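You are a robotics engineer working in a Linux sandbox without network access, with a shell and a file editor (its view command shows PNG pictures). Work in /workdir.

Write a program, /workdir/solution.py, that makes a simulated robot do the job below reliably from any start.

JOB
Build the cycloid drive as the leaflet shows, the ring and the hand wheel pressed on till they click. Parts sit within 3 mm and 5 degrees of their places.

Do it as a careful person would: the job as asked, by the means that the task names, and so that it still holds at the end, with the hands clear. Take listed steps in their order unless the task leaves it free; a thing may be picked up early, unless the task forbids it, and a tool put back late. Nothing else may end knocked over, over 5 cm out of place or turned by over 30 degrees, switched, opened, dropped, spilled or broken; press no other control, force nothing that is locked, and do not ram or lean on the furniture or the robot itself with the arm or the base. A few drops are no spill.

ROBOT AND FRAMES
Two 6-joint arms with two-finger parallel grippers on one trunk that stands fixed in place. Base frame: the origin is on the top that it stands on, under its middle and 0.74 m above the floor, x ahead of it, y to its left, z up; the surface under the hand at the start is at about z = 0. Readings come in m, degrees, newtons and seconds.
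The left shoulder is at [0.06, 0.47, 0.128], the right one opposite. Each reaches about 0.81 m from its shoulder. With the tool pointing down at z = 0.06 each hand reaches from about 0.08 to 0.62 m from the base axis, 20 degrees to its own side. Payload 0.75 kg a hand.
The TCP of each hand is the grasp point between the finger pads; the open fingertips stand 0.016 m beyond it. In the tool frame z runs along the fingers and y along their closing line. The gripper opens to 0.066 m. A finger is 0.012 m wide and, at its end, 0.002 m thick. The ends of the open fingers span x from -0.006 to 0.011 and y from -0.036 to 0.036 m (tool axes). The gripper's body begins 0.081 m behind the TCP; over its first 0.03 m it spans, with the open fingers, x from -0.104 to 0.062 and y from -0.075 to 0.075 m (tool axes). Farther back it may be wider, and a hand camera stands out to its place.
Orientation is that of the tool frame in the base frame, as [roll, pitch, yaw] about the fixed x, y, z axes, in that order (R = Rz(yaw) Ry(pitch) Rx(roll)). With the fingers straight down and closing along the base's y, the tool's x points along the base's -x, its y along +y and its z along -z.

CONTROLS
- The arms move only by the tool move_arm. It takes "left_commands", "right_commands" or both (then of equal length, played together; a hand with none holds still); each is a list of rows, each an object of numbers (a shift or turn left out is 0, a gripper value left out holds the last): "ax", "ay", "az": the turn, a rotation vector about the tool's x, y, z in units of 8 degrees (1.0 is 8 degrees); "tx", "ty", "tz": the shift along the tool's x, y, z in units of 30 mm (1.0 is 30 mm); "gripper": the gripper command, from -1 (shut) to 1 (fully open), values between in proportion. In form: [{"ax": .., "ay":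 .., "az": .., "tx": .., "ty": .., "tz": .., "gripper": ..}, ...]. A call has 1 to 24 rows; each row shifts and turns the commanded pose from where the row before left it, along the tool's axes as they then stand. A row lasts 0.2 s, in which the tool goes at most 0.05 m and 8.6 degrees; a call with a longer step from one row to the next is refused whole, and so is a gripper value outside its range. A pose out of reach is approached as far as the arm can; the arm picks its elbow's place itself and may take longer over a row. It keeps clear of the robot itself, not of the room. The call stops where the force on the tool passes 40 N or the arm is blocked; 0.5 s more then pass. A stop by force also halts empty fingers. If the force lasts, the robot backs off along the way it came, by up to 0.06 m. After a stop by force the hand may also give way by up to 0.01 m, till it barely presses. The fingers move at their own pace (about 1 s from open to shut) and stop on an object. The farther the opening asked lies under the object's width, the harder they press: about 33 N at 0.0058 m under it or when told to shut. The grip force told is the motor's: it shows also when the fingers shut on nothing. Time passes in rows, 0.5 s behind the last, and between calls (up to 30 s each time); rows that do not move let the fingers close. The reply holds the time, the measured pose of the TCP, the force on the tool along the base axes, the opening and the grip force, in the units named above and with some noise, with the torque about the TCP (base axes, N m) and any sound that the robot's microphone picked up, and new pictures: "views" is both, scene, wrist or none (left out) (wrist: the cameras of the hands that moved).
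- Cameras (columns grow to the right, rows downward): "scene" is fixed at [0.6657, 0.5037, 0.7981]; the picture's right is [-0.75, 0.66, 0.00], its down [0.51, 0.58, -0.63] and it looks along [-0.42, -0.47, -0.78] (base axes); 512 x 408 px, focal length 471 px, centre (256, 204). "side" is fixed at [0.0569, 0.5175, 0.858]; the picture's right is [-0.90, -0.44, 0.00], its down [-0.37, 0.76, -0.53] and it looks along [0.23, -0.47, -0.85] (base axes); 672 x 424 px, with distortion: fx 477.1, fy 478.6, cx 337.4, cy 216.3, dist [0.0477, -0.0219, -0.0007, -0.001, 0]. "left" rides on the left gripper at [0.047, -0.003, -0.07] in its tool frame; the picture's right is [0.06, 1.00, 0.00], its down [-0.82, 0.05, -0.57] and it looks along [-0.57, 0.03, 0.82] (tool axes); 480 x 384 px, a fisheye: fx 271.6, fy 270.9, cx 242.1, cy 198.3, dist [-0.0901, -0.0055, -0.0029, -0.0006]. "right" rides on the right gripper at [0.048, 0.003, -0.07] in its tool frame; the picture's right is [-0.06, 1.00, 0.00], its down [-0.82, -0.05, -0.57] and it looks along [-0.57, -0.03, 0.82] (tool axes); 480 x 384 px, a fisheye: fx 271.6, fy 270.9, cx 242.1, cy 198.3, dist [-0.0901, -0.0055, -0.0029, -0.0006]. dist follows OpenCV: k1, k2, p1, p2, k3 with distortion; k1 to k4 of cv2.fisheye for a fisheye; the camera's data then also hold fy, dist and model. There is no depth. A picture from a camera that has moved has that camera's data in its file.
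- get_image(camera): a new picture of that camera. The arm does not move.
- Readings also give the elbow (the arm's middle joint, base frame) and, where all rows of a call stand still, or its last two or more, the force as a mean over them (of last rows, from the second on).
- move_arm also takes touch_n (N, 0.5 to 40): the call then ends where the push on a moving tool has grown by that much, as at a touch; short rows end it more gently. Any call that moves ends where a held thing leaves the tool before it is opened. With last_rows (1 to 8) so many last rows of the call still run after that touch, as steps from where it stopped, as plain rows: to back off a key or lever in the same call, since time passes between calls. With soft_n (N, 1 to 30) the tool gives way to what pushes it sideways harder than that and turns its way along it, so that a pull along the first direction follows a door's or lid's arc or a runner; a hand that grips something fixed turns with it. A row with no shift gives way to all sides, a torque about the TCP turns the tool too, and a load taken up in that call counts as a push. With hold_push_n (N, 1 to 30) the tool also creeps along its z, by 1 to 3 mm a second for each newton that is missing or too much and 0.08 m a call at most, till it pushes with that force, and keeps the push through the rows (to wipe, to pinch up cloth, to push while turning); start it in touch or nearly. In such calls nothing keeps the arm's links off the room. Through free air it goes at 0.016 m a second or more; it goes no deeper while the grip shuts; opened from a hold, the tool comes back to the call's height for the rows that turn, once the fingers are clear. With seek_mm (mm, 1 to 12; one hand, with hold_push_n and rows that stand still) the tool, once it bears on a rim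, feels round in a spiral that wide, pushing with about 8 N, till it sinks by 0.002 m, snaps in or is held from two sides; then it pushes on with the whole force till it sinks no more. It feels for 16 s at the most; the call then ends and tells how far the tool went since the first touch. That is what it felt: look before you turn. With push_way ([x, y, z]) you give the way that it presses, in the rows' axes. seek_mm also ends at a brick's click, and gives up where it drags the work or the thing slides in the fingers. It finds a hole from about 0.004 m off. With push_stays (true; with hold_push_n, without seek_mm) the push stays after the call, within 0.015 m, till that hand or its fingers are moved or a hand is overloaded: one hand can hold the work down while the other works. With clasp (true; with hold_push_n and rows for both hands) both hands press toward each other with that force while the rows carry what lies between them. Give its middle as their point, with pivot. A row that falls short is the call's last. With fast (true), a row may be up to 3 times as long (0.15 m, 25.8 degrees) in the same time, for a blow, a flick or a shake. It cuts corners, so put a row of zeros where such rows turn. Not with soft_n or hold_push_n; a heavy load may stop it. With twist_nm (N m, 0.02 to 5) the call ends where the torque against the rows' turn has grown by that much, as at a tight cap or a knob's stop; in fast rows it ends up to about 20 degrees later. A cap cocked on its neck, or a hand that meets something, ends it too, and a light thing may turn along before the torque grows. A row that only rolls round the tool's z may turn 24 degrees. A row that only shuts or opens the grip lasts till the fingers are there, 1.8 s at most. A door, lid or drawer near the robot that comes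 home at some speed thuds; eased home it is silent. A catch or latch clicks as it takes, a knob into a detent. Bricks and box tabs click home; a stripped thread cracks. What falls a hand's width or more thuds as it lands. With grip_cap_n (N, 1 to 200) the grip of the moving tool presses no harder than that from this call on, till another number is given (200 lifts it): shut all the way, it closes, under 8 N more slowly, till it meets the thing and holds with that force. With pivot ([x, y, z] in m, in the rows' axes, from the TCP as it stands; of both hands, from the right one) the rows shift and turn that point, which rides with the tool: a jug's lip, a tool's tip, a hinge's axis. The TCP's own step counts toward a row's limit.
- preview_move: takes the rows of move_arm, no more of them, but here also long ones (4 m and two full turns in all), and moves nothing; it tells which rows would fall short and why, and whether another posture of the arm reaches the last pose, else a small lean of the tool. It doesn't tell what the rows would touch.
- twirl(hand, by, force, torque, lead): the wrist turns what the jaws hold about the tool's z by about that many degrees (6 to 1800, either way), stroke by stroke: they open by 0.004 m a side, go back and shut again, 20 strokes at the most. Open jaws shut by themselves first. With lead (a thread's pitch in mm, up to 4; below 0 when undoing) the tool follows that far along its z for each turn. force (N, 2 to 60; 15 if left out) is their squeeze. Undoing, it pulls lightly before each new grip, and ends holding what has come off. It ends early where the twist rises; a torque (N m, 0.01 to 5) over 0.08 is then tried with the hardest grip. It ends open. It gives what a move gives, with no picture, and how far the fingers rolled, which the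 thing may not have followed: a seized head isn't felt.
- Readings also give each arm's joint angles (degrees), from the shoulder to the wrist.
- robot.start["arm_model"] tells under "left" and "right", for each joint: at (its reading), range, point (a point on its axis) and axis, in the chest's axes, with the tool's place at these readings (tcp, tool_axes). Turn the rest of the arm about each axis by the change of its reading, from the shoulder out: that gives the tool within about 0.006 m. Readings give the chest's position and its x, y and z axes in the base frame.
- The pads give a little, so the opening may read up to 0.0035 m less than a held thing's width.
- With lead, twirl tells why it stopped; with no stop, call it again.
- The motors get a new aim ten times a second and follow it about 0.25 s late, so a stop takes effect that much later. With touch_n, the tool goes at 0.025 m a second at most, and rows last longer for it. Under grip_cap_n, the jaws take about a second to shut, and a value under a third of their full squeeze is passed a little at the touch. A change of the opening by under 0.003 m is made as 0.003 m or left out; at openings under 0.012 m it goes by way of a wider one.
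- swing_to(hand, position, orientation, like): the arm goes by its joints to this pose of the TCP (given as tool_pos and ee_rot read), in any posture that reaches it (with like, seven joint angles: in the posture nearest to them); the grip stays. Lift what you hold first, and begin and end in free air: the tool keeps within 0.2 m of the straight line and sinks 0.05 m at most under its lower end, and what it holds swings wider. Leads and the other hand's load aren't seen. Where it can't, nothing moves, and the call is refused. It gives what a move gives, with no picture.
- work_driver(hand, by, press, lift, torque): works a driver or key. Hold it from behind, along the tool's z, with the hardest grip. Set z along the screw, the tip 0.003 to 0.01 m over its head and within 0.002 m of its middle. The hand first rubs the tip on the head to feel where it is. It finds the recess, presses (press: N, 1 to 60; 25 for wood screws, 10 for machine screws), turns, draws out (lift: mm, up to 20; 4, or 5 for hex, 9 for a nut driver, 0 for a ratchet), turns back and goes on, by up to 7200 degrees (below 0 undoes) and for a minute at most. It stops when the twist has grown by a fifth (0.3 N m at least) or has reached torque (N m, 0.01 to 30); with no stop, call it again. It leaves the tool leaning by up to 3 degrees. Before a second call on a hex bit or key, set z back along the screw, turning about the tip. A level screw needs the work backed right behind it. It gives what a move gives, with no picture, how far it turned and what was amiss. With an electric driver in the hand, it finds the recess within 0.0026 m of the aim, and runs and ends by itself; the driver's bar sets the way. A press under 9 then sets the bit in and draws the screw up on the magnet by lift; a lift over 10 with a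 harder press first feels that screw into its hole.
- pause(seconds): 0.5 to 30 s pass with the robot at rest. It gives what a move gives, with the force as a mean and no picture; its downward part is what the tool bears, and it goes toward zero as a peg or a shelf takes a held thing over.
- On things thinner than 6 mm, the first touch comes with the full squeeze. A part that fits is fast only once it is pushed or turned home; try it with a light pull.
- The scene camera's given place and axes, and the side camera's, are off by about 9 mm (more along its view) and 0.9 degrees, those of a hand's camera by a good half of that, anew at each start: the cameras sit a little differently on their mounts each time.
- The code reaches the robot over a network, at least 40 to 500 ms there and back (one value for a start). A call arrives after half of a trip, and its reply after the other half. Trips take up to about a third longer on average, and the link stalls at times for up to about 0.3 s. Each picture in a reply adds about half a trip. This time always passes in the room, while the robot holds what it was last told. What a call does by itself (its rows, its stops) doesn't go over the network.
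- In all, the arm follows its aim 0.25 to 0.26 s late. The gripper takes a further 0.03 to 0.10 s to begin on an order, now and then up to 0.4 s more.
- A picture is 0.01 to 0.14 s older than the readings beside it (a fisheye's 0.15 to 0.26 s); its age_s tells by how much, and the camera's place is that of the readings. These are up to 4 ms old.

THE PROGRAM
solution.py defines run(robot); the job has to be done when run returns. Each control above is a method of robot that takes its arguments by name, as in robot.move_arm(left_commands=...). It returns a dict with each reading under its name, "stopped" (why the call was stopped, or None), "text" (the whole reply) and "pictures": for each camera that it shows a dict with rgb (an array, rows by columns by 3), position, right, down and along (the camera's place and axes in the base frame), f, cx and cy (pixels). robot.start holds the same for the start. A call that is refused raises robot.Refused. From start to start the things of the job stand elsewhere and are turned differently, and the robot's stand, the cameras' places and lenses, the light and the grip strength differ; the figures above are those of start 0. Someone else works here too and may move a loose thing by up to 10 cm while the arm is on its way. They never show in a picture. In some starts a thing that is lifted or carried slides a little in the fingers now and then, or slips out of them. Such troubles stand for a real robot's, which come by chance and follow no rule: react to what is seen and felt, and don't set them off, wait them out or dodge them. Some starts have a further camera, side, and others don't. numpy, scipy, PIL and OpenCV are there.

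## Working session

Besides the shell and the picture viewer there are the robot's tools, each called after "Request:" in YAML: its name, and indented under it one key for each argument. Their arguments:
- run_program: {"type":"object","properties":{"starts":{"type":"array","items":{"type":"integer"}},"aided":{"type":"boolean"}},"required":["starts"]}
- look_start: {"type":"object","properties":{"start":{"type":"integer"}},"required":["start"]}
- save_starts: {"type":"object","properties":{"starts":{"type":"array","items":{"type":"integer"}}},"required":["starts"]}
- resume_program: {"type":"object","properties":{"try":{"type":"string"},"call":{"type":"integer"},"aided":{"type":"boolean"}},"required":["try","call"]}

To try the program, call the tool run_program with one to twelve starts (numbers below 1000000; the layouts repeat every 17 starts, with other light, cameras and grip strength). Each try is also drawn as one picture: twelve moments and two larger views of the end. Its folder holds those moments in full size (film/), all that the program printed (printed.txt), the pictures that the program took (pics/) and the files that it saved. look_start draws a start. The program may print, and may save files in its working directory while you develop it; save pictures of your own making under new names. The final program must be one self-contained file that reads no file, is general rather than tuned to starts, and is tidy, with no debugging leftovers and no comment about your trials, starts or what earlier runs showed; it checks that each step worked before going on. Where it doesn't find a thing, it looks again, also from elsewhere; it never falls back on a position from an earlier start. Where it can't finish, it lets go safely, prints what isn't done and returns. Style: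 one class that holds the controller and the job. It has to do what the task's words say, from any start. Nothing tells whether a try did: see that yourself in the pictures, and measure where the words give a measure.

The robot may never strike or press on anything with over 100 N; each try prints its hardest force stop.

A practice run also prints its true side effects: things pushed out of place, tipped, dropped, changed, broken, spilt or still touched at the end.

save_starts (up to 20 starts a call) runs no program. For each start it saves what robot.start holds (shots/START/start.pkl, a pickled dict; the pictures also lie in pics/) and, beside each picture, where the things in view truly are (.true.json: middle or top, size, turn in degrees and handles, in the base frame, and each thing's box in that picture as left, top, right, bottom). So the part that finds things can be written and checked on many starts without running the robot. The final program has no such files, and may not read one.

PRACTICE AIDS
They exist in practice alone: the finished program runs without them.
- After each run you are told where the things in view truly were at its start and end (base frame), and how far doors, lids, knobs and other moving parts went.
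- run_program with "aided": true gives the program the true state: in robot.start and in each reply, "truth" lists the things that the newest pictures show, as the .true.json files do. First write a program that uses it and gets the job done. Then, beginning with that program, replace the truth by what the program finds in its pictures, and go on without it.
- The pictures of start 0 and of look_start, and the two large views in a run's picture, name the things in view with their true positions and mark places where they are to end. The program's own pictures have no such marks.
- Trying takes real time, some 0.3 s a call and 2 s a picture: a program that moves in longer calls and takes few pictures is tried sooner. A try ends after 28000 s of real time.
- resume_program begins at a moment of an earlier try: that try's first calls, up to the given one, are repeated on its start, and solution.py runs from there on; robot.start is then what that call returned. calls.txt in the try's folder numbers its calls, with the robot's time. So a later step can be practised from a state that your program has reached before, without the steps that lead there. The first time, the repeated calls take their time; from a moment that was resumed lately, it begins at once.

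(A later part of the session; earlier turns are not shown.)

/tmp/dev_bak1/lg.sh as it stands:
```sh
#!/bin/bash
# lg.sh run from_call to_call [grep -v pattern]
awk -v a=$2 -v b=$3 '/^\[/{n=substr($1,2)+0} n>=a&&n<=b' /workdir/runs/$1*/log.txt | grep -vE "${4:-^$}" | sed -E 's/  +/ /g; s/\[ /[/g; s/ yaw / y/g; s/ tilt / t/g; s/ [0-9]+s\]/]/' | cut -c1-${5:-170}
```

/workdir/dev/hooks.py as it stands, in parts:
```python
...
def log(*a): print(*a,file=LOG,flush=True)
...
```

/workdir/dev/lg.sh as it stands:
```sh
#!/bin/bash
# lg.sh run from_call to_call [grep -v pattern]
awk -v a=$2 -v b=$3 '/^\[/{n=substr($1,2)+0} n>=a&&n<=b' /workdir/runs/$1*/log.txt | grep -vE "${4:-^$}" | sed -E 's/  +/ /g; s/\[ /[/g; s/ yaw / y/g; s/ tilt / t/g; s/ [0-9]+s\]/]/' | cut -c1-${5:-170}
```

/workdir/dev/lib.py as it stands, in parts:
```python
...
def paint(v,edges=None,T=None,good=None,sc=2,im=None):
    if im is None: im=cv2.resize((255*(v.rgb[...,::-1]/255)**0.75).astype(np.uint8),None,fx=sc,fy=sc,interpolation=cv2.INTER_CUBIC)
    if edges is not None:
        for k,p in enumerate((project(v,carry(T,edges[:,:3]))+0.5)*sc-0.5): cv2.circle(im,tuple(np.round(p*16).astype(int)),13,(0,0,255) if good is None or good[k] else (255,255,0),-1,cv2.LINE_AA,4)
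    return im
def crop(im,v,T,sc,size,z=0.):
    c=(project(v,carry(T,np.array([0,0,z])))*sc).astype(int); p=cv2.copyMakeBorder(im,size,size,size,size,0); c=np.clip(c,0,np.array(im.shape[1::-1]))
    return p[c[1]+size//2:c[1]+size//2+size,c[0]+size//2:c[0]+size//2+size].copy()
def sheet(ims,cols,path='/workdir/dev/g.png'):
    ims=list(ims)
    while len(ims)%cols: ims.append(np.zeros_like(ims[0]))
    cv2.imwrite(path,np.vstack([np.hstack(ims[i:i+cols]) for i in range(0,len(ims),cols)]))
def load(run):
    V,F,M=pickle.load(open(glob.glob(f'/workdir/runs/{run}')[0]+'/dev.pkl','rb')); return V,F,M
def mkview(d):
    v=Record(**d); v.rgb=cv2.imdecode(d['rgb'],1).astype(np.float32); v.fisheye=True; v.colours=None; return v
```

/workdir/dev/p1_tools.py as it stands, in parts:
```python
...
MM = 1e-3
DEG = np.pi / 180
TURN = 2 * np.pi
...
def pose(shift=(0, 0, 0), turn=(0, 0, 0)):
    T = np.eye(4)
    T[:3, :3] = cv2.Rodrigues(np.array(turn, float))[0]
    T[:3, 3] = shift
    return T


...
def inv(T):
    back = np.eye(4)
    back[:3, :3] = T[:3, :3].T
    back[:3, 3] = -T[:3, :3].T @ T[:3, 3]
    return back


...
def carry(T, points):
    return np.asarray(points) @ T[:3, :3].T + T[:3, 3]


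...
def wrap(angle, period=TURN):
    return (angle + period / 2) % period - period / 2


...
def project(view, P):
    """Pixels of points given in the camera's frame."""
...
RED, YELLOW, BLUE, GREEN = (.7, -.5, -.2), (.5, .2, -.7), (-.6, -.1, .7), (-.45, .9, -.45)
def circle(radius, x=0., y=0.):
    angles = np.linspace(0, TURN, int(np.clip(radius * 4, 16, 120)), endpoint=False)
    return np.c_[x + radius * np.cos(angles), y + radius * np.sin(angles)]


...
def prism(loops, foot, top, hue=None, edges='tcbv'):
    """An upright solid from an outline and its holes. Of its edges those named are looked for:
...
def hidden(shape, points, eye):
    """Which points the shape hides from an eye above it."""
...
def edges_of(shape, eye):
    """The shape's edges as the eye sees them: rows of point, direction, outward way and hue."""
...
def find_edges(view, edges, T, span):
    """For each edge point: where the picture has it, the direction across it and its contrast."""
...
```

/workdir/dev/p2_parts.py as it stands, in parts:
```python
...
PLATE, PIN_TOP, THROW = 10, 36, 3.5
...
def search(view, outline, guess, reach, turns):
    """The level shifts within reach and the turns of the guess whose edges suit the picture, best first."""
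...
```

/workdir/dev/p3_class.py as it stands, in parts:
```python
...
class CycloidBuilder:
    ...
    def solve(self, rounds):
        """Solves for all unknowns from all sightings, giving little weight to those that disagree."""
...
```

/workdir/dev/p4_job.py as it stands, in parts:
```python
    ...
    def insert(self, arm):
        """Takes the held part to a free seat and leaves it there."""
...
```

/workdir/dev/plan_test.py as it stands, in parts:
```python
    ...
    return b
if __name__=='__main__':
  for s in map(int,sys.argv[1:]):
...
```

View /workdir/dev/m0.png

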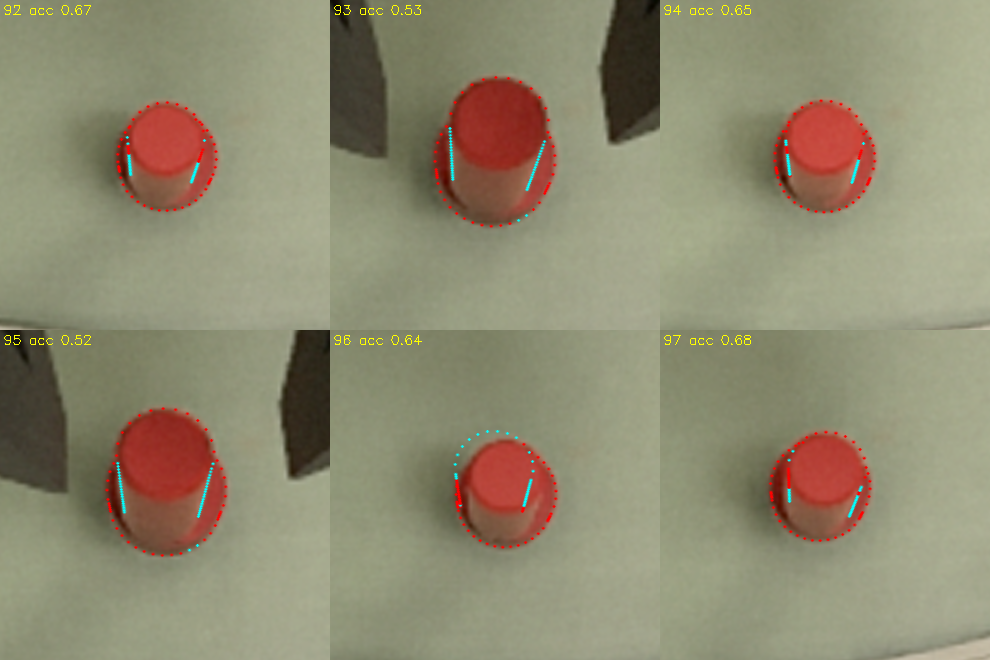

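View /workdir/dev/m1.png

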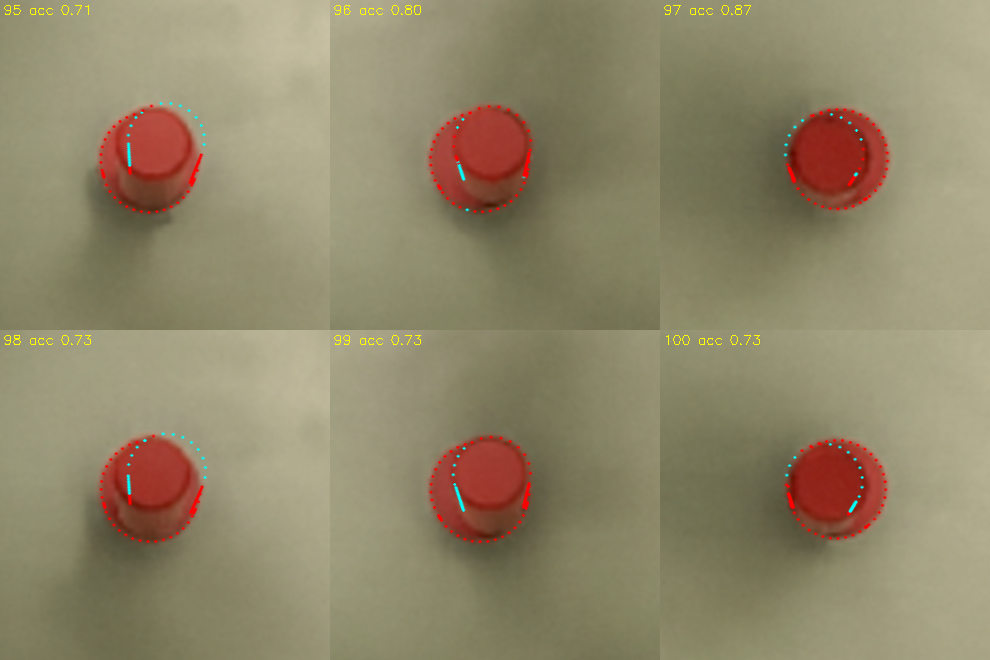

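```bash
cd /workdir; for s in 102 104 106 107 108 109 110 111 112 113; do echo == $s; grep -E "CAMTURN|INSPECT (cam|bearing|disc)|DONE (cam|bearing|disc)" runs/018_start$s/log.txt | sed -E 's/  +/ /g; s/TRUE \[[^]]*\] yaw//g; s/tilt 0( |$)//g; s/ [0-9]+s\]/]/' | cut -c1-100 | tr '\n' '|' | sed 's/INSPECT //g'; echo; done
```

```text
== 102
[370] cam [-0.3 -0.4 0.1] yaw -4.0 tilt 0.4|[370] DONE cam False  -87.0 cam  -87.0 base  -91.0 |[398] bearing [ 0.4 0.3 -1.9] yaw -0.0 tilt 0.1|[398] DONE bearing False  121.0 cam  -84.0 base  -91.0 |[431] disc None|[431] DONE disc False  -93.0 tilt 10 cam  -88.0 base  -91.0 |[435] cam [ 0. -0.2 0. ] yaw 9.1 tilt 0.0|[438] cam [ 0.2 -0.3 -0. ] yaw 7.4 tilt 0.0|[441] cam [ 0.5 -0.2 -0. ] yaw -2.1 tilt 0.0|[444] cam [0.2 0.2 0. ] yaw -0.2 tilt 0.0|[444] CAMTURN 3.6  -88.0  -91.0 |[459] cam [-0.1 -0.3 -0. ] yaw 10.0 tilt 0.0|[462] cam [-0.1 -0.2 -0. ] yaw 7.7 tilt 0.0|[465] cam [ 0.3 -0.2 -0. ] yaw -6.5 tilt 0.0|[468] cam [ 0. 0.2 -0. ] yaw -6.6 tilt 0.0|[468] CAMTURN 0.6  -91.0  -91.0 |
== 104
[357] cam [-0.4 0.3 0.2] yaw -0.2 tilt 0.4|[357] DONE cam False  -30.0 cam  -30.0 base  -36.0 |[391] bearing [ 0.1 0.2 -1.7] yaw -0.0 tilt 0.1|[391] DONE bearing False  93.0 cam  -38.0 base  -36.0 |[432] disc [ 0.7 -0.1 -0. ] yaw -0.3 tilt 0.1|[432] DONE disc False  83.0 cam  -29.0 base  -36.0 |[436] cam None|[439] cam [-0.3 0.1 0. ] yaw 8.8 tilt 0.0|[442] cam [0.1 0.3 0. ] yaw 7.5 tilt 0.0|[442] CAMTURN 8.2  -29.0  -36.0 |[457] cam None|[460] cam [0. 0.1 0. ] yaw 3.8 tilt 0.0|[463] cam [ 0.3 0.4 -0. ] yaw 0.3 tilt 0.0|[463] CAMTURN 2.1  -37.0  -36.0 |[481] cam None|[484] cam [0.1 0. 0. ] yaw -0.2 tilt 0.0|[487] cam [ 0.4 0.3 -0. ] yaw 0.8 tilt 0.0|[487] CAMTURN 0.3  -39.0  -36.0 |
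== 106
[394] cam [-0.4 -0.3 0.2] yaw 0.2 tilt 0.4|[394] DONE cam False  -93.0 cam  -93.0 base  -92.0 |[422] bearing [ 0.8 0.4 -0.6] yaw -0.0 tilt 0.2|[422] DONE bearing False  72.0 cam  -92.0 base  -92.0 |[452] disc [-0.1 -0. -0.3] yaw -0.3 tilt 0.2|[452] DONE disc False  -92.0 cam  -93.0 base  -92.0 |[456] cam None|[459] cam [-0.2 -0.2 -0. ] yaw 11.6 tilt 0.0|[462] cam [-0.1 0.2 -0. ] yaw -3.2 tilt 0.0|[465] cam [-0.2 0.3 -0. ] yaw -8.0 tilt 0.0|[465] CAMTURN -3.2  -93.0  -92.0 |[481] cam None|[484] cam [-0.2 -0.4 -0. ] yaw 19.2 tilt 0.1|[487] cam [-0.2 -0. 0. ] yaw 2.2 tilt 0.0|[490] cam [-0.3 0.2 -0. ] yaw -6.2 tilt 0.0|[490] CAMTURN 2.2  -89.0  -92.0 |[505] cam None|[508] cam [-0.2 -0.4 -0. ] yaw 13.0 tilt 0.1|[511] cam [-0. 0.1 0. ] yaw -0.7 tilt 0.0|[514] cam [-0.2 0.2 -0. ] yaw -5.2 tilt 0.0|[514] CAMTURN -0.7  -91.0  -92.0 |
== 107
[427] cam [0. 0.1 0.2] yaw -0.7 tilt 0.7|[427] DONE cam False  81.0 cam  81.0 base  86.0 |[459] bearing [ 0.4 0.4 -1.5] yaw -0.0 tilt 0.2|[459] DONE bearing False  104.0 cam  80.0 base  86.0 |[499] disc [-0.7 -0.1 -0.3] yaw 1.1 tilt 0.1|[499] DONE disc False  -32.0 cam  79.0 base  86.0 |[502] cam [-0.4 0.1 -0. ] yaw -8.3 tilt 0.0|[505] cam [-0. -0.2 0. ] yaw 3.6 tilt 0.0|[509] cam [ 0.4 0. -0. ] yaw 0.2 tilt 0.0|[512] cam [-0.1 0.5 -0. ] yaw -13.2 tilt 0.0|[512] CAMTURN -4.1  79.0  86.0 |[529] cam None|[533] cam [-0. -0.1 0. ] yaw 3.1 tilt 0.0|[536] cam [ 0.1 0.1 -0. ] yaw 4.6 tilt 0.0|[539] cam [-0.2 0.2 0. ] yaw -7.2 tilt 0.0|[539] CAMTURN 3.1  84.0  86.0 |[555] cam None|[559] cam [ 0.1 -0.2 -0. ] yaw 5.8 tilt 0.0|[562] cam [ 0.2 0.1 -0. ] yaw 1.4 tilt 0.0|[565] cam [-0.1 0.1 0. ] yaw -9.1 tilt 0.0|[565] CAMTURN 1.4  80.0  86.0 |
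== 108
[371] cam [-0.3 -0.8 0.3] yaw 3.0 tilt 0.5|[371] DONE cam False  -176.0 cam  -176.0 base  -170.0 |[407] bearing [ 0.4 1.8 -1.7] yaw 0.0 tilt 0.5|[407] DONE bearing False  -40.0 cam  172.0 base  -170.0 |[447] disc None|[447] DONE disc False  -51.0 tilt 2 cam  -168.0 base  -170.0 |[450] cam None|[454] cam None|[457] cam None|[460] cam None|[460] CAMTURN 0.0  -168.0  -170.0 |
== 109
[385] cam [-0.2 0.1 0.1] yaw 2.1 tilt 0.4|[385] DONE cam False  -73.0 cam  -73.0 base  -77.0 |[418] bearing [ 0.4 -0.1 -2.1] yaw 0.0 tilt 0.2|[418] DONE bearing False  19.0 cam  -75.0 base  -77.0 |[462] disc [-0.7 0.9 0.2] yaw -0.2 tilt 0.0|[462] DONE disc False  -77.0 cam  -79.0 base  -77.0 |[465] cam None|[468] cam [-0.1 0.3 0. ] yaw -1.9 tilt 0.0|[471] cam [ 0.3 -0.2 -0. ] yaw -5.2 tilt 0.0|[475] cam [-0. 0. 0.] yaw -3.0 tilt 0.0|[475] CAMTURN -3.0  -79.0  -77.0 |[490] cam None|[493] cam [-0.2 0.5 0.1] yaw 1.4 tilt 0.1|[496] cam [ 0.2 0.3 -0. ] yaw 2.1 tilt 0.0|[500] cam [-0.1 0.3 -0. ] yaw -3.1 tilt 0.0|[500] CAMTURN 1.4  -77.0  -77.0 |
== 110
[347] cam [-0.1 -0.4 0.3] yaw -3.5 tilt 0.1|[347] DONE cam False  167.0 cam  167.0 base  176.0 |[392] bearing [-0.6 -0.3 -2.1] yaw -0.0 tilt 0.3|[392] DONE bearing False  99.0 cam  178.0 base  176.0 |[454] disc [ 0.8 0.2 -0.3] yaw -0.1 tilt 0.0|[454] DONE disc False  56.0 cam  171.0 base  176.0 |[457] cam [ 0.4 -0.3 0.1] yaw -4.7 tilt 0.0|[461] cam [ 0.4 0.1 -0. ] yaw -14.1 tilt 0.0|[461] CAMTURN -9.4  171.0  176.0 |[477] cam None|[480] cam [ 0.3 -0.2 0. ] yaw 14.9 tilt 0.0|[483] cam [ 0.1 -0.1 -0. ] yaw 6.6 tilt 0.0|[486] cam [0.1 0.1 0. ] yaw -3.8 tilt 0.0|[486] CAMTURN 6.6  -180.0  176.0 |[499] cam None|[502] cam [ 0. -0.4 -0. ] yaw 13.7 tilt 0.0|[505] cam [ 0. -0.2 0. ] yaw -1.2 tilt 0.0|[508] cam [0.1 0. 0. ] yaw -10.1 tilt 0.0|[508] CAMTURN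 -1.2  174.0  176.0 |
== 111
[365] cam [-0.1 -0.2 0.2] yaw -2.2 tilt 0.5|[365] DONE cam False  -77.0 cam  -77.0 base  -81.0 |[463] bearing [ 0.6 -0.1 -0.8] yaw 0.0 tilt 0.2|[463] DONE bearing False  63.0 cam  -78.0 base  -81.0 |[500] disc [ 0.2 -0.7 0.6] yaw -0.3 tilt 0.1|[500] DONE disc False  -21.0 cam  -72.0 base  -81.0 |[503] cam None|[506] cam [ 0.2 -0.2 -0. ] yaw 5.0 tilt 0.0|[509] cam [ 0.3 0. -0. ] yaw 6.2 tilt 0.0|[512] cam [ 0.4 0.2 -0. ] yaw -3.7 tilt 0.0|[512] CAMTURN 5.0  -72.0  -81.0 |[526] cam None|[529] cam [ 0.1 -0.2 -0. ] yaw 7.2 tilt 0.0|[532] cam [ 0.1 0. -0. ] yaw 4.5 tilt 0.0|[535] cam [ 0.1 0.3 -0. ] yaw -8.6 tilt 0.0|[535] CAMTURN 4.5  -77.0  -81.0 |[549] cam None|[552] cam [-0. -0.2 -0. ] yaw 5.8 tilt 0.0|[555] cam [ 0.2 -0. -0. ] yaw 0.0 tilt 0.0|[558] cam [ 0.1 0.2 -0. ] yaw -12.8 tilt 0.0|[558] CAMTURN 0.0  -81.0  -81.0 |
== 112
[350] cam [ 0.2 -0. 0.1] yaw -1.0 tilt 0.7|[350] DONE cam False  76.0 cam  76.0 base  88.0 |[383] bearing [-0.2 0.6 -2.2] yaw -0.0 tilt 0.3|[383] DONE bearing False  70.0 cam  81.0 base  88.0 |[420] disc [-0.7 -0.2 -0. ] yaw 4.0 tilt 0.1|[420] DONE disc False  -28.0 cam  82.0 base  88.0 |[423] cam [-0.3 -0. -0. ] yaw -3.4 tilt 0.0|[426] cam [-0.3 -0.5 -0. ] yaw -1.8 tilt 0.1|[430] cam [ 0.2 0.1 -0. ] yaw -0.3 tilt 0.0|[433] cam [-0.2 0.1 -0. ] yaw -15.2 tilt 0.0|[433] CAMTURN -2.6  82.0  88.0 |[450] cam None|[454] cam [-0.2 -0.5 -0. ] yaw 10.7 tilt 0.0|[457] cam [ 0.1 0.2 -0. ] yaw -10.3 tilt 0.0|[460] cam [-0.5 0.6 -0. ] yaw -11.5 tilt 0.1|[460] CAMTURN -10.3  84.0  88.0 |[473] cam None|[477] cam [-0. -0.2 -0. ] yaw 3.6 tilt 0.0|[480] cam [ 0.2 0.5 -0. ] yaw 1.3 tilt 0.0|[483] cam [-0.4 0.7 -0. ] yaw -3.0 tilt 0.0|[483] CAMTURN 1.3  94.0  88.0 |
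== 113
[367] cam [ 0.1 -0.2 0.4] yaw 1.7 tilt 0.5|[367] DONE cam False  -78.0 cam  -78.0 base  -78.0 |[410] bearing [-0.5 0.4 -1.8] yaw -0.0 tilt 0.3|[410] DONE bearing False  -32.0 cam  -75.0 base  -78.0 |[445] disc None|[445] DONE disc False  -78.0 tilt 10 cam  -81.0 base  -78.0 |[448] cam [-0. -0.3 0. ] yaw -1.9 tilt 0.0|[451] cam [ 0.1 -0.3 -0. ] yaw 7.1 tilt 0.0|[454] cam [ 0.6 -0.2 -0. ] yaw -6.8 tilt 0.0|[457] cam [0.1 0. 0. ] yaw -14.1 tilt 0.0|[457] CAMTURN -4.3  -81.0  -78.0 |[475] cam [-0.3 0.1 -0. ] yaw 9.6 tilt 0.0|[478] cam [-0.3 -0.1 -0. ] yaw 6.2 tilt 0.0|[481] cam [0.1 0.1 0. ] yaw -5.5 tilt 0.0|[484] cam [-0.2 0.4 -0. ] yaw -5.1 tilt 0.0|[484] CAMTURN 0.5  -76.0  -78.0 |
```

```bash
cd /workdir; cat > /tmp/camv.py <<'E'
import sys; sys.path.insert(0,'dev')
from lib import *
ims=[]
for run in sys.argv[1:]:
    V,F,M=load(run); fs=[f for f in F if f['name']=='cam' and f['tag']=='insp'][1:5]
    for f in fs[:4]:
        v=mkview(V[f['view']]); sc=3
        im=crop(paint(v,None,sc=sc),v,f['T'],sc,380,0.022); ims.append(cv2.rotate(im,cv2.ROTATE_180))
sheet(ims,4)
E
python3 /tmp/camv.py 018_start107 018_start112 018_start111
```

```text
(no output)
```

View /workdir/dev/g.png

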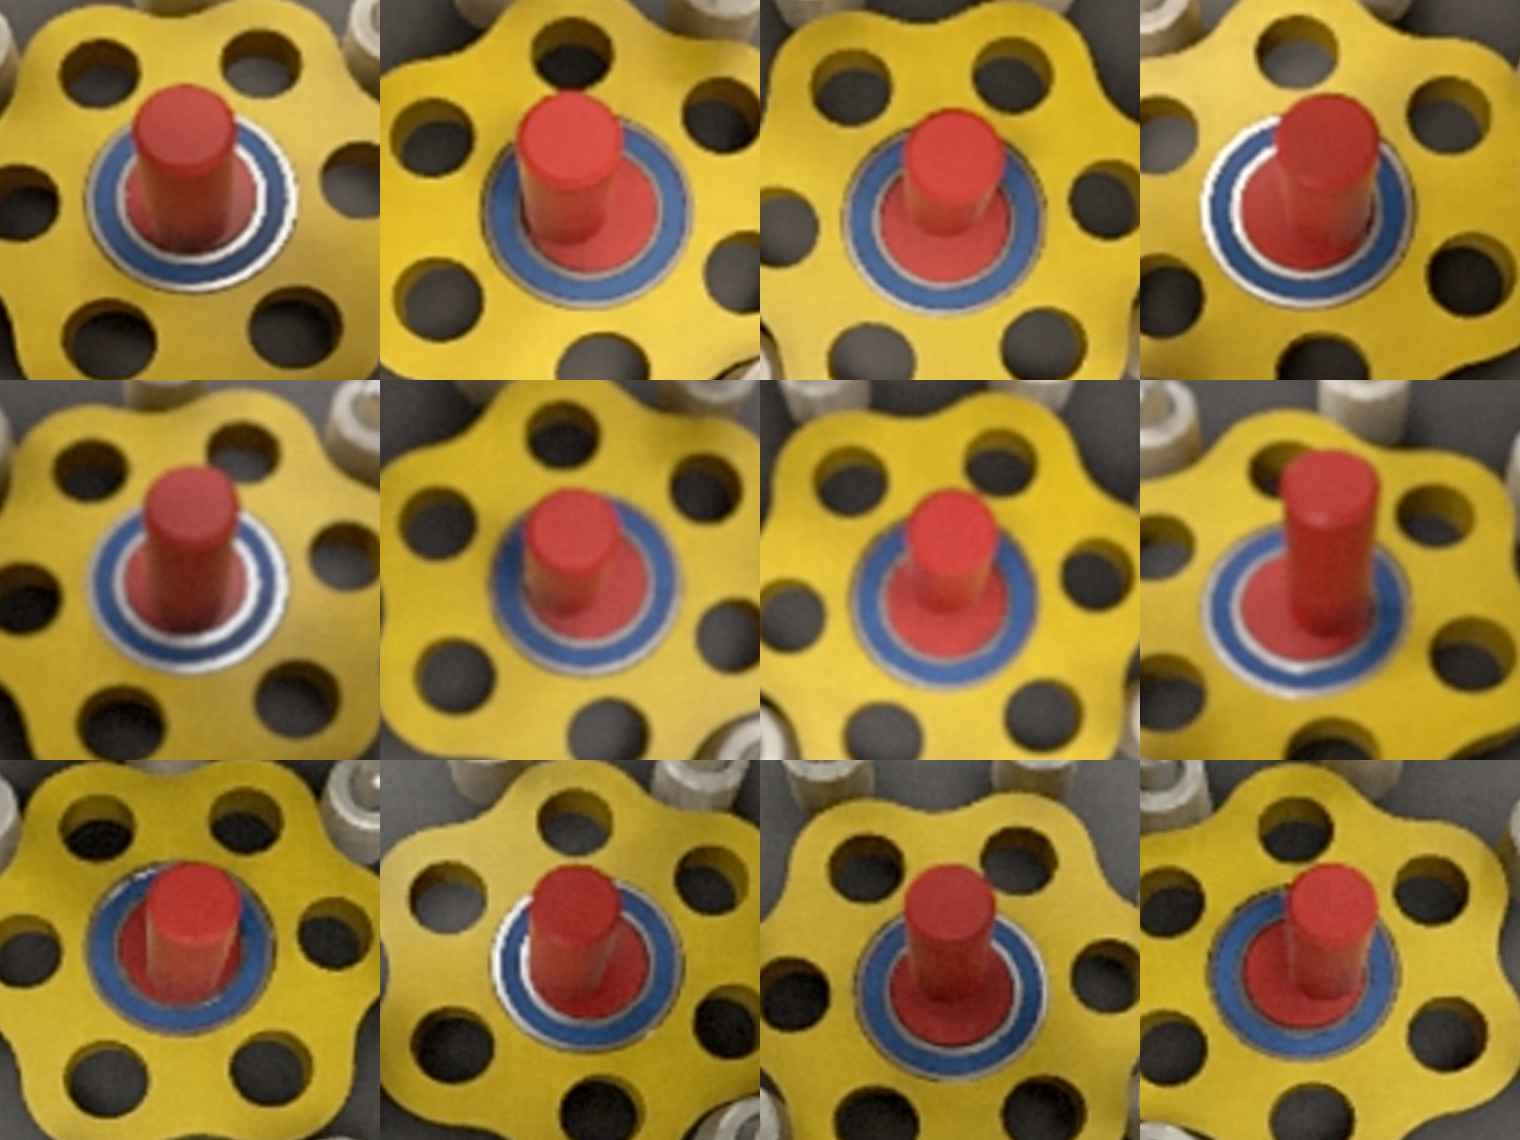

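```bash
cd /workdir; cat > dev/camdata.py <<'E'
import sys; sys.path.insert(0,'dev')
from lib import *
import re
sets=[]
for run in sorted(glob.glob('runs/018_start*')):
    V,F,M=load(run[5:]); L=open(run+'/log.txt').read()
    if 'DONE disc' not in L: continue
    m=re.search(r'DONE disc.*?tilt (\d+)',L)
    if int(m.group(1))>0: continue
    ends=[(int(a),float(b),float(c)) for a,b,c in re.findall(r'\[(\d+) \d+s\] CAMTURN \S+ TRUE \[[^]]*\] yaw (\S+) tilt \d+ TRUE \[[^]]*\] yaw (\S+)',L)]
    start=int(re.search(r'\[(\d+) \d+s\] DONE disc',L).group(1))
    for end,cy,by in ends:
        vs=[]
        for f in F:
            if f['name']=='cam' and f['tag']=='insp' and start<V[f['view']]['call']<=end:
                b=[g for g in F if g['view']==f['view'] and g['name']=='base']
                vs.append((V[f['view']],f['guess'],b[-1]['T']))
        sets.append((run[-3:],wrap((cy-by)*DEG)/DEG,vs)); start=end
pickle.dump(sets,open('dev/camsets.pkl','wb'))
for s in sets: print(s[0],round(s[1]),len(s[2]),[ (np.round(inv(b)[:3,3]*1e3)).astype(int).tolist() for _,_,b in s[2]])
E
python3 dev/camdata.py
```

```text
104 7 3 [[-34, 2, 153], [1, -44, 145], [34, 1, 152]]
104 -1 3 [[-33, 1, 151], [0, -44, 144], [34, 1, 152]]
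104 -3 3 [[-34, 1, 154], [1, -45, 144], [34, 1, 153]]
106 -1 4 [[-34, -3, 146], [4, -34, 143], [33, 6, 142], [-4, 33, 142]]
106 3 4 [[-33, -5, 141], [4, -34, 142], [32, 4, 141], [-4, 34, 142]]
106 1 4 [[-34, -4, 144], [3, -33, 141], [34, 4, 141], [-5, 33, 142]]
107 -7 4 [[-41, 0, 135], [-3, -32, 138], [23, -6, 146], [2, 32, 138]]
107 -2 4 [[-37, 3, 145], [-5, -38, 145], [38, -3, 144], [4, 37, 144]]
107 -6 4 [[-38, 2, 147], [-4, -38, 145], [38, -3, 145], [3, 37, 144]]
109 -2 4 [[-40, -5, 150], [5, -41, 155], [41, 6, 151], [-4, 40, 154]]
109 0 4 [[-39, -6, 154], [4, -41, 153], [41, 6, 152], [-6, 40, 154]]
110 -5 2 [[-6, -4, 155], [5, 55, 137]]
110 4 4 [[-40, -4, 146], [3, -38, 144], [38, 3, 145], [-4, 39, 146]]
110 -2 4 [[-39, -3, 145], [4, -39, 145], [38, 3, 145], [-5, 40, 145]]
111 9 4 [[-37, 7, 151], [-8, -36, 151], [37, -4, 150], [7, 37, 151]]
111 4 4 [[-38, 6, 149], [-7, -36, 151], [37, -6, 151], [8, 35, 150]]
111 0 4 [[-39, 7, 151], [-8, -35, 150], [37, -5, 148], [6, 37, 149]]
112 -6 4 [[-49, 6, 138], [-6, -28, 150], [29, -6, 154], [5, 59, 130]]
112 -4 4 [[-30, -2, 152], [1, -31, 151], [30, 3, 154], [-3, 30, 152]]
112 6 4 [[-32, -3, 151], [2, -31, 153], [30, 3, 153], [-2, 31, 152]]
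```

```bash
cd /workdir; cat > dev/camest.py <<'E'
import sys; sys.path.insert(0,'dev')
from lib import *
sets=pickle.load(open('dev/camsets.pkl','rb'))
sets=[(n,t,[(mkview(v),g,b) for v,g,b in vs]) for n,t,vs in sets]
def rim(r,z,x,y,hue,n=48):
    a=np.linspace(0,TURN,n,endpoint=False); c,s,o=np.cos(a),np.sin(a),0*a
    return np.c_[x+r*c,y+r*s,z+o,-s,c,o,c,s,o,np.tile(hue,(n,1))]
def estimate(vs,hue=RED,use='base',tr=None,gamma=1,near=False,sides=True,seal=False,verbose=False,which=(0,1,2,3),lat=False):
    x=np.array([0,0,3.5,0,0,0])*MM   # top xy, foot xy, radii
    for span in (5,3,2,2):
        A=[];b=[];W=[]
        for k,(v,g,B) in enumerate(vs):
            T=B if use=='base' else g@inv(pose((0,0,PLATE*MM)))
            eye=inv(T)[:3,3]
            if int(round(np.arctan2(-eye[1],-eye[0])/(TURN/4)))%4 not in which: continue
            if not hasattr(v,'raw'): v.raw=v.rgb
            v.rgb=(255*(v.raw/255)**gamma).astype(np.float32)
            shaft=prism([circle(6,x[0]/MM,x[1]/MM)],20,51.2,hue,'tv'+'s'*near if sides else 't'+'s'*near)
            e=edges_of([shaft],eye)
            P=e[:,:3]+0.8*MM*e[:,6:9]; Q=P+(P-eye)*((P[:,2:]-.02)/(eye[2]-P[:,2:]))
            facing=((eye-e[:,:3])*e[:,6:9]).sum(1)>0
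            e=e[(np.linalg.norm(Q[:,:2]-x[2:4],axis=1)>10.2*MM)|(facing&(e[:,2]>.051))]
            f=rim(9.55*MM,.02,x[2],x[3],hue) if not seal else rim(14.5*MM,.02,x[2],x[3],BLUE,70)
            f=f[~hidden([prism([circle(6.8,x[0]/MM,x[1]/MM)],20,52)],f[:,:3]-0*f[:,6:9],eye)]
            for j,ed in enumerate((e,f)):
                if not len(ed): continue
                found,across,con=find_edges(v,ed,T,span)
                P=carry(T,ed[:,:3]); uv=project(v,P); miss=((uv-found)*across).sum(1)
                pull=np.stack([((project(v,P+1e-5*ax)-uv)*across).sum(1)/1e-5 for ax in T[:3,:3].T],1)
                J=np.zeros((len(ed),6)); J[:,2*j:2*j+2]=pull[:,:2]; J[:,4+j]=(pull*ed[:,6:9]).sum(1)
                A.append(J); b.append(miss); W.append((con>3)*con/(con+6))
        if not A: return np.nan,x
        A=np.vstack(A); b=np.concatenate(b); W=np.concatenate(W); d=np.zeros(6)
        for _ in range(6):
            r=b+A@d; w=W/(1+(r/max(.45,span/5))**2)
            d=-np.linalg.solve(A.T@(w[:,None]*A)+np.diag([1e5]*4+[1e7]*2),A.T@(w*b))
        x[:4]+=d[:4]; x[4:]=d[4:]
    return np.arctan2(x[3]-x[1],3.5*MM)/DEG,x
if __name__=='__main__':
  for name,kw in [('plain',{}),('guess',dict(use='guess')),('R-G',dict(hue=(1,-1,0))),('R-G-B',dict(hue=(.8,-.4,-.4))),('g2.2',dict(gamma=2.2)),('g.5',dict(gamma=.5)),('nosides',dict(sides=False)),('near',dict(near=True)),('02',dict(which=(0,2))),('13',dict(which=(1,3))),('2',dict(which=(2,))),('0',dict(which=(0,))),('seal',dict(seal=True))]:
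    R=[estimate(vs,**kw) for n,t,vs in sets]; e=np.array([r[0]-s[1] for r,s in zip(R,sets)])
    print('%-8s rms %.1f mean %.1f'%(name,np.sqrt(np.nanmean(e**2)),np.nanmean(e)),' '.join('%4.1f'%a for a in e), 'dx %.2f rad'%np.mean([(r[1][2]-r[1][0])/MM for r in R]),np.mean([r[1][4:]/MM for r in R],0))
E
python3 dev/camest.py
```

```text
plain    rms 1.4 mean -0.3  0.3  0.4 -0.1  1.2  0.7  1.8  0.2 -0.6 -0.5 -1.3 -0.7 -3.5  1.3  0.6 -0.1 -1.3 -0.3  0.1 -0.3 -3.6 dx 3.57 rad [0.033 0.331]
guess    rms 1.4 mean -0.3  0.3  0.4 -0.1  1.2  0.7  1.8  0.2 -0.6 -0.5 -1.3 -0.7 -3.5  1.3  0.6 -0.1 -1.3 -0.3 -1.1 -0.3 -3.6 dx 3.57 rad [0.035 0.329]
R-G      rms 1.7 mean -0.4  0.4  0.2  0.2  1.1  0.5  1.4 -0.1 -0.8 -0.7 -2.7 -1.9 -4.5  0.9  1.0  0.1 -0.7 -0.8  1.2  0.2 -3.9 dx 3.54 rad [-0.004  0.306]
R-G-B    rms 1.3 mean -0.5  0.1  0.3 -0.2  1.0  0.8  0.6 -0.5 -0.7 -0.7 -0.0  0.0 -2.9  1.6 -0.2 -0.4 -1.5 -0.9 -1.6 -1.1 -3.9 dx 3.59 rad [0.067 0.353]
g2.2     rms 5.2 mean 0.7  2.0 -6.7 -1.9  5.3 -1.5 -0.5 -2.8  1.5 -1.9  4.7  7.1  2.4 12.4 -0.1  5.6  2.7  0.8 -9.8 -8.2  3.1 dx 3.83 rad [-0.002  0.107]
g.5      rms 2.8 mean -0.6 -1.0 -1.5 -1.1  2.8  0.7  3.4  0.1 -2.5 -2.9 -6.7 -5.6 -0.7 -3.5  1.4  0.5  2.1  2.2  2.5  1.8 -3.5 dx 3.55 rad [-0.064  0.335]
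nosides  rms 1.8 mean -0.1 -2.6 -1.1 -1.1  1.5  1.9  3.1 -0.9 -1.7 -0.1 -2.1 -1.1 -3.9  1.9  2.2  0.5  1.0 -0.2  0.8  2.0 -2.1 dx 3.44 rad [-0.13   0.332]
near     rms 1.5 mean -0.4  1.1  0.2 -0.0  0.8  0.5  1.0 -0.5 -0.5 -0.2 -0.9 -0.3 -4.7  1.0  0.4  0.5 -0.9 -0.0 -0.5 -0.8 -3.7 dx 3.55 rad [0.072 0.331]
02       rms 1.7 mean -0.3 -1.0 -2.2 -2.7  0.0 -0.1 -0.5  1.8 -0.6  0.2 -3.3 -2.1  1.5  2.8  2.1  0.4  0.2  0.5  0.4 -0.5 -2.8 dx 3.47 rad [0.026 0.334]
13       rms 6.7 mean -2.3 -0.0  1.6  2.3  3.7 -4.3  5.7  3.9 -0.2  0.4 -6.3 -3.8 -1.9  1.0  2.0 -4.0 -5.7  0.4 -4.2 -19.4 -17.2 dx 3.62 rad [0.06  0.249]
2        rms 1.7 mean -0.2 -1.3 -0.7 -1.9  0.3  1.0 -1.1  2.2 -0.2  0.5 -4.0 -2.5  nan  2.4  2.0  0.2  0.4 -0.1  1.9 -0.8 -2.3 dx 3.12 rad [0.034 0.316]
0        rms 2.5 mean 0.2 -5.2 -3.3 -3.0 -0.7 -0.7  1.9 -1.2 -0.9  0.9 -3.7 -1.0  1.5  2.9  2.0  1.5  3.7  1.2  1.6  4.2  1.4 dx 3.80 rad [0.099 0.294]
seal     rms 8.8 mean 3.8 11.7 10.0 -7.5  5.7  5.9  9.4  0.5 -3.0 -1.2 -11.1 -10.0  9.0  8.7 -0.9 12.1 -1.3 -0.8 17.6 14.2  7.5 dx 3.50 rad [0.028 0.67 ]
```

```bash
cd /workdir; dev/lg.sh 018_start102 398 431 "CHECK" 165; echo; dev/lg.sh 018_start113 410 445 "CHECK|acc base" 165;  echo; dev/lg.sh 018_start108 408 447 "CHECK|acc base" 165
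```

```text
[398] fit#109 acc base v95 0.74/237 d [0.02 0.13 0.76 0.03 0.19 -0.03] [310.1 -30.3 0.8] y-91.0 t0.2 TRUE [311. -31. 0.] y-91.0 t0
[398] fit#110 insp bearing v95 0.91/81 d [0.41 0.29 -1.95 0.09 -0.12 -0. ] [310.3 -33.4 8.8] y29.0 t0.3 TRUE [312. -34. 10.] y121.0 t0
[398] INSPECT bearing [0.4 0.3 -1.9] y-0.0 t0.1
[398] DONE bearing False TRUE [312. -34. 10.] y121.0 t0 cam TRUE [312. -34. 10.] y-84.0 t0 base TRUE [311. -31. 0.] y-91.0 t0
[398] PICK disc right cost 0.3 [304.8 -164.5 9. ] y-31.8 t0.0 lean 0 to [310. -34. 11.]
[401] fit#111 acc disc v96 0.89/525 d [0.99 -0.19 -0.14 0.13 0.1 -1.71] [303.8 -164.2 8.9] y-31.7 t0.2 TRUE [307. -164. 9.] y-91.0 t0
[403] settle True 1 [-0.1 0.07 1.02] [0.23 0.24 0.1 ]
[404] fit#112 acc disc v97 0.87/469 d [0.18 0.07 -0.02 0.06 0.05 -0.07] [304.1 -164.2 9. ] y-31.8 t0.1 TRUE [307. -164. 9.] y-91.0 t0
[405] settle True 1 [-0.09 -0.03 0.33] [0.21 0.25 0.06]
[406] lower hand push 5: [0.39 0.05 -1.1 ] F [-0.6, 0.9, 4.5] 
[407] lower hand push 8: [0.62 0.15 -5.02] F [0.3, -1.5, 5.6] 
[407] settle True 0 [0.26 0.58 -0.52] [0.28 0.02 -0.08]
[408] fit#113 acc disc v98 0.87/440 d [0.31 1.09 0.1 0.22 -0.27 -0.08] [304.8 -163.4 9.1] y-31.8 t0.3 TRUE [307. -163. 9.] y-91.0 t1
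[410] fit#114 held disc v99 0.88/420 d [-0.3 0.43 0.09 -0.01 -0.45 -0.02] [304.1 -163.1 9.1] y-31.9 t0.7 TRUE [307. -163. 8.] y-91.0 t1
[411] picked True 0.0436
[414] fit#115 held disc v100 0.84/418 d [0.12 -0.2 -0.04 -0.53 -0.34 -0.02] [308.6 -32.9 65.8] y-30.9 t0.4 TRUE [310. -32. 65.] y-90.0 t1
[414] fit#116 acc base v100 0.79/127 d [0.87 -0.44 -0.39 -0.03 0.12 0.05] [309.7 -31.2 -0.4] y-90.9 t0.1 TRUE [311. -31. 0.] y-91.0 t0
[415] settle True 1 [-1.05 -0.1 -0.43] [-0.17 0.01 -0.09]
[416] fit#117 held disc v101 0.89/418 d [-0. -0.01 0.08 -0.36 -0.06 0.04] [308.6 -34.7 31.5] y-31.0 t0.4 TRUE [310. -34. 31.] y-90.0 t0
[416] fit#118 acc base v101 0.64/171 d [0.13 -0.27 0.16 -0.19 0.27 -0.1 ] [309.4 -31.3 0.2] y-91.0 t0.3 TRUE [311. -31. 0.] y-91.0 t0
[420] settle True 4 [-0.17 -0.16 -0.89] [0.17 0.28 0.03]
[421] lower disc push 5: [0.25 0.28 -6.1 ] F [-0.3, -0.8, -0.6] 
[422] settle True 1 [0.07 0.05 -0.33] [0.16 0.07 -0.01]
[423] fit#119 held disc v102 0.87/415 d [0.05 -0.05 -0.09 -0.36 -0.19 -0.04] [309. -35.3 23.9] y-31.0 t0.4 TRUE [311. -35. 23.] y-90.0 t0
[423] fit#120 acc base v102 0.66/174 d [-0.05 -0.23 -0.22 0.11 0.18 -0.06] [309.3 -31.1 -0.2] y-91.0 t0.2 TRUE [311. -31. 0.] y-91.0 t0
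[424] settle True 1 [0.09 0.05 1.23] [-0.17 0.38 0.07]
[426] lower disc push 5: [0.15 -0.18 -5.55] F [1.2, 1.5, 0.5] 
[427] lower disc push 3: [-0.31 -0.14 0.81] F [-1.0, -1.6, 2.3] 
[431] fit#121 acc base v103 0.77/234 d [0.06 0.44 0.57 0.07 -0.07 -0.1 ] [309.8 -31.2 0.6] y-91.1 t0.1 TRUE [311. -31. 0.] y-91.0 t0
[431] fit#122 insp disc v103 0.42/474 d [0.83 -1.48 6.7 -3.13 -0.39 -1.65] [309.6 -36.3 17.2] y-32.8 t3.2 TRUE [310. -38. 15.] y-93.0 t10
[431] INSPECT disc None
[431] DONE disc False TRUE [310. -38. 15.] y-93.0 t10 cam TRUE [311. -35. 10.] y-88.0 t0 base TRUE [311. -31. 0.] y-91.0 t0

[410] fit#118 insp bearing v99 0.92/83 d [-0.53 0.36 -1.8 0.17 -0.19 0. ] [332.7 -88.2 8.6] y-28.4 t0.2 TRUE [330. -87. 10.] y-32.0 t0
[410] INSPECT bearing [-0.5 0.4 -1.8] y-0.0 t0.3
[410] DONE bearing False TRUE [330. -87. 10.] y-32.0 t0 cam TRUE [330. -87. 10.] y-75.0 t0 base TRUE [329. -84. 0.] y-78.0 t0
[410] PICK disc right cost 0.3 [261.5 -245. 9. ] y-8.1 t0.0 lean 0 to [333. -89. 10.]
[414] fit#119 acc disc v100 0.92/526 d [-0.91 0.38 -0.45 -0.07 -0. -2.44] [260.2 -244.9 8.5] y-8.4 t0.1 TRUE [259. -244. 9.] y-68.0 t0
[416] settle True 1 [0.53 0.57 0.6 ] [0.41 0.34 -0.29]
[417] fit#120 acc disc v101 0.88/465 d [-0.26 0.03 -0.04 -0.08 0.03 0.01] [260. -244.8 9. ] y-8.4 t0.1 TRUE [259. -244. 9.] y-68.0 t0
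[421] settle True 4 [-0.19 0.34 -0.2 ] [0.23 0.55 -0.1 ]
[422] lower hand push 5: [-0.28 0.35 -4.64] F [1.2, 0.0, -0.1] 
[422] settle True 0 [-0.44 0.02 -0.14] [0.4 0.28 0.17]
[423] fit#121 acc disc v102 0.87/439 d [-0.11 0.03 0.15 -0.1 0.01 0.14] [260.1 -244.8 9.1] y-8.3 t0.1 TRUE [259. -244. 9.] y-68.0 t0
[425] fit#122 held disc v103 0.88/416 d [-0.11 -0.17 0.06 -0.28 0.28 0.33] [259.7 -244.7 9.2] y-8.0 t0.5 TRUE [259. -244. 9.] y-68.0 t0
[426] picked True 0.0437
[429] fit#123 held disc v104 0.91/417 d [-0.08 -0.15 -0.03 -0.17 0.34 -0.06] [332.5 -87.9 65.2] y-18.4 t0.4 TRUE [330. -87. 64.] y-78.0 t0
[431] settle True 2 [-0.03 -0.6 -0.02] [-0.19 0.26 -0.02]
[432] fit#125 held disc v105 0.87/418 d [-0.05 0.01 0.11 -0.06 0.2 0.1 ] [332.1 -89.3 32. ] y-18.1 t0.5 TRUE [330. -88. 31.] y-78.0 t0
[432] settle True 0 [-0.26 -0.39 0.67] [-0.31 0.28 -0.03]
[433] lower disc push 5: [-1.01 0.37 -5.66] F [0.4, 0.3, -0.1] 
[434] settle True 1 [-0.5 -0.65 -1.37] [-0.1 0.07 -0.06]
[435] fit#127 held disc v106 0.82/417 d [-0.01 -0.02 0.08 -0.24 -0.11 -0.05] [331.7 -89.5 23. ] y-18.2 t0.3 TRUE [330. -89. 22.] y-78.0 t0
[439] settle True 4 [-0.06 -0.32 0.88] [-0.16 0.01 -0.06]
[440] lower disc push 5: [-0.11 -0.28 -5.43] F [2.6, 2.2, -0.5] 
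[441] lower disc push 3: [0.62 0.05 1.15] F [0.7, 1.2, 0.8] 
[445] fit#130 insp disc v107 0.35/448 d [-0.05 -1.67 4.99 -1.32 -0.54 -0.55] [331.8 -90.3 15.6] y-18.7 t1.4 TRUE [328. -91. 15.] y-78.0 t10
[445] INSPECT disc None
[445] DONE disc False TRUE [328. -91. 15.] y-78.0 t10 cam TRUE [330. -88. 10.] y-81.0 t0 base TRUE [329. -84. 0.] y-78.0 t0

[410] fit#120 acc disc v105 0.92/529 d [0.2 -0.9 -1.22 -0.05 -0.06 -1.7 ] [204.2 -223.7 7.8] y-19.7 t0.1 TRUE [210. -223. 9.] y-79.0 t0
[413] settle True 2 [-0.46 -0.78 0.92] [-0. -0.1 0.16]
[414] fit#121 acc disc v106 0.89/466 d [-0.14 0. -0.96 -0.2 -0.02 -0.03] [204.3 -223.3 8. ] y-19.7 t0.2 TRUE [210. -223. 9.] y-79.0 t0
[416] settle True 2 [-0.29 0.07 0.7 ] [0.27 -0.32 -0.03]
[417] lower hand push 5: [-0.62 1.63 -4.64] F [-1.1, -1.0, 0.0] 
[420] settle True 3 [-0.23 0.64 0.2 ] [-0.15 -0.44 -0.04]
[421] fit#122 acc disc v107 0.91/445 d [-0.88 0.45 -0.61 -0.2 -0.09 -0.11] [203.8 -222.4 8.4] y-19.8 t0.2 TRUE [209. -222. 9.] y-79.0 t0
[423] fit#123 held disc v108 0.90/421 d [0.06 -0.11 0.07 -0.29 -0.21 0.12] [204.5 -222.4 8.6] y-19.7 t0.5 TRUE [210. -222. 9.] y-79.0 t0
[424] picked True 0.0432
[427] fit#124 held disc v109 0.92/418 d [0.02 -0.18 -0. -0.61 -0.26 0.05] [233.3 17.2 62. ] y9.0 t1.0 TRUE [237. 18. 61.] y-50.0 t1
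[429] settle True 2 [0.06 0.52 0.12] [-0.27 0.25 -0.02]
[430] fit#126 held disc v110 0.93/419 d [0.02 -0.02 0.07 -0.24 0. -0.01] [234.6 16.5 32.9] y8.9 t0.6 TRUE [238. 17. 32.] y-50.0 t0
[430] settle True 0 [-0.2 0.38 1.06] [-0.58 0.14 0.01]
[432] lower disc push 5: [-0.45 -0.83 -5.18] F [0.7, 1.6, -1.0] 
[435] settle True 3 [0.61 0.15 -1.35] [0.13 -0.45 -0.07]
[436] fit#128 held disc v111 0.87/418 d [0.04 -0.03 0.01 -0.09 -0.05 0. ] [235.1 15.6 23.9] y8.8 t0.5 TRUE [239. 16. 23.] y-51.0 t0
[440] settle True 4 [0.07 0.25 0.19] [-0. -0.38 -0.08]
[441] lower disc push 5: [0.09 0.12 -0.57] F [-0.1, 0.7, 4.8] 
[442] lower disc push 8: [0.07 0.1 -6.13] F [-0.1, 0.5, -0.3] 
[443] lower disc push 3: [-0.12 0.17 -0.06] F [0.7, 2.3, 5.0] 
[447] fit#131 insp disc v112 0.08/328 d [0.88 0.35 -0.93 -0.09 0.11 -0.07] [235.4 16.7 9.5] y8.9 t0.2 TRUE [238. 18. 60.] y-51.0 t2
[447] INSPECT disc None
[447] DONE disc False TRUE [238. 18. 60.] y-51.0 t2 cam TRUE [238. 16. 10.] y-168.0 t0 base TRUE [242. 17. 0.] y-170.0 t0
```

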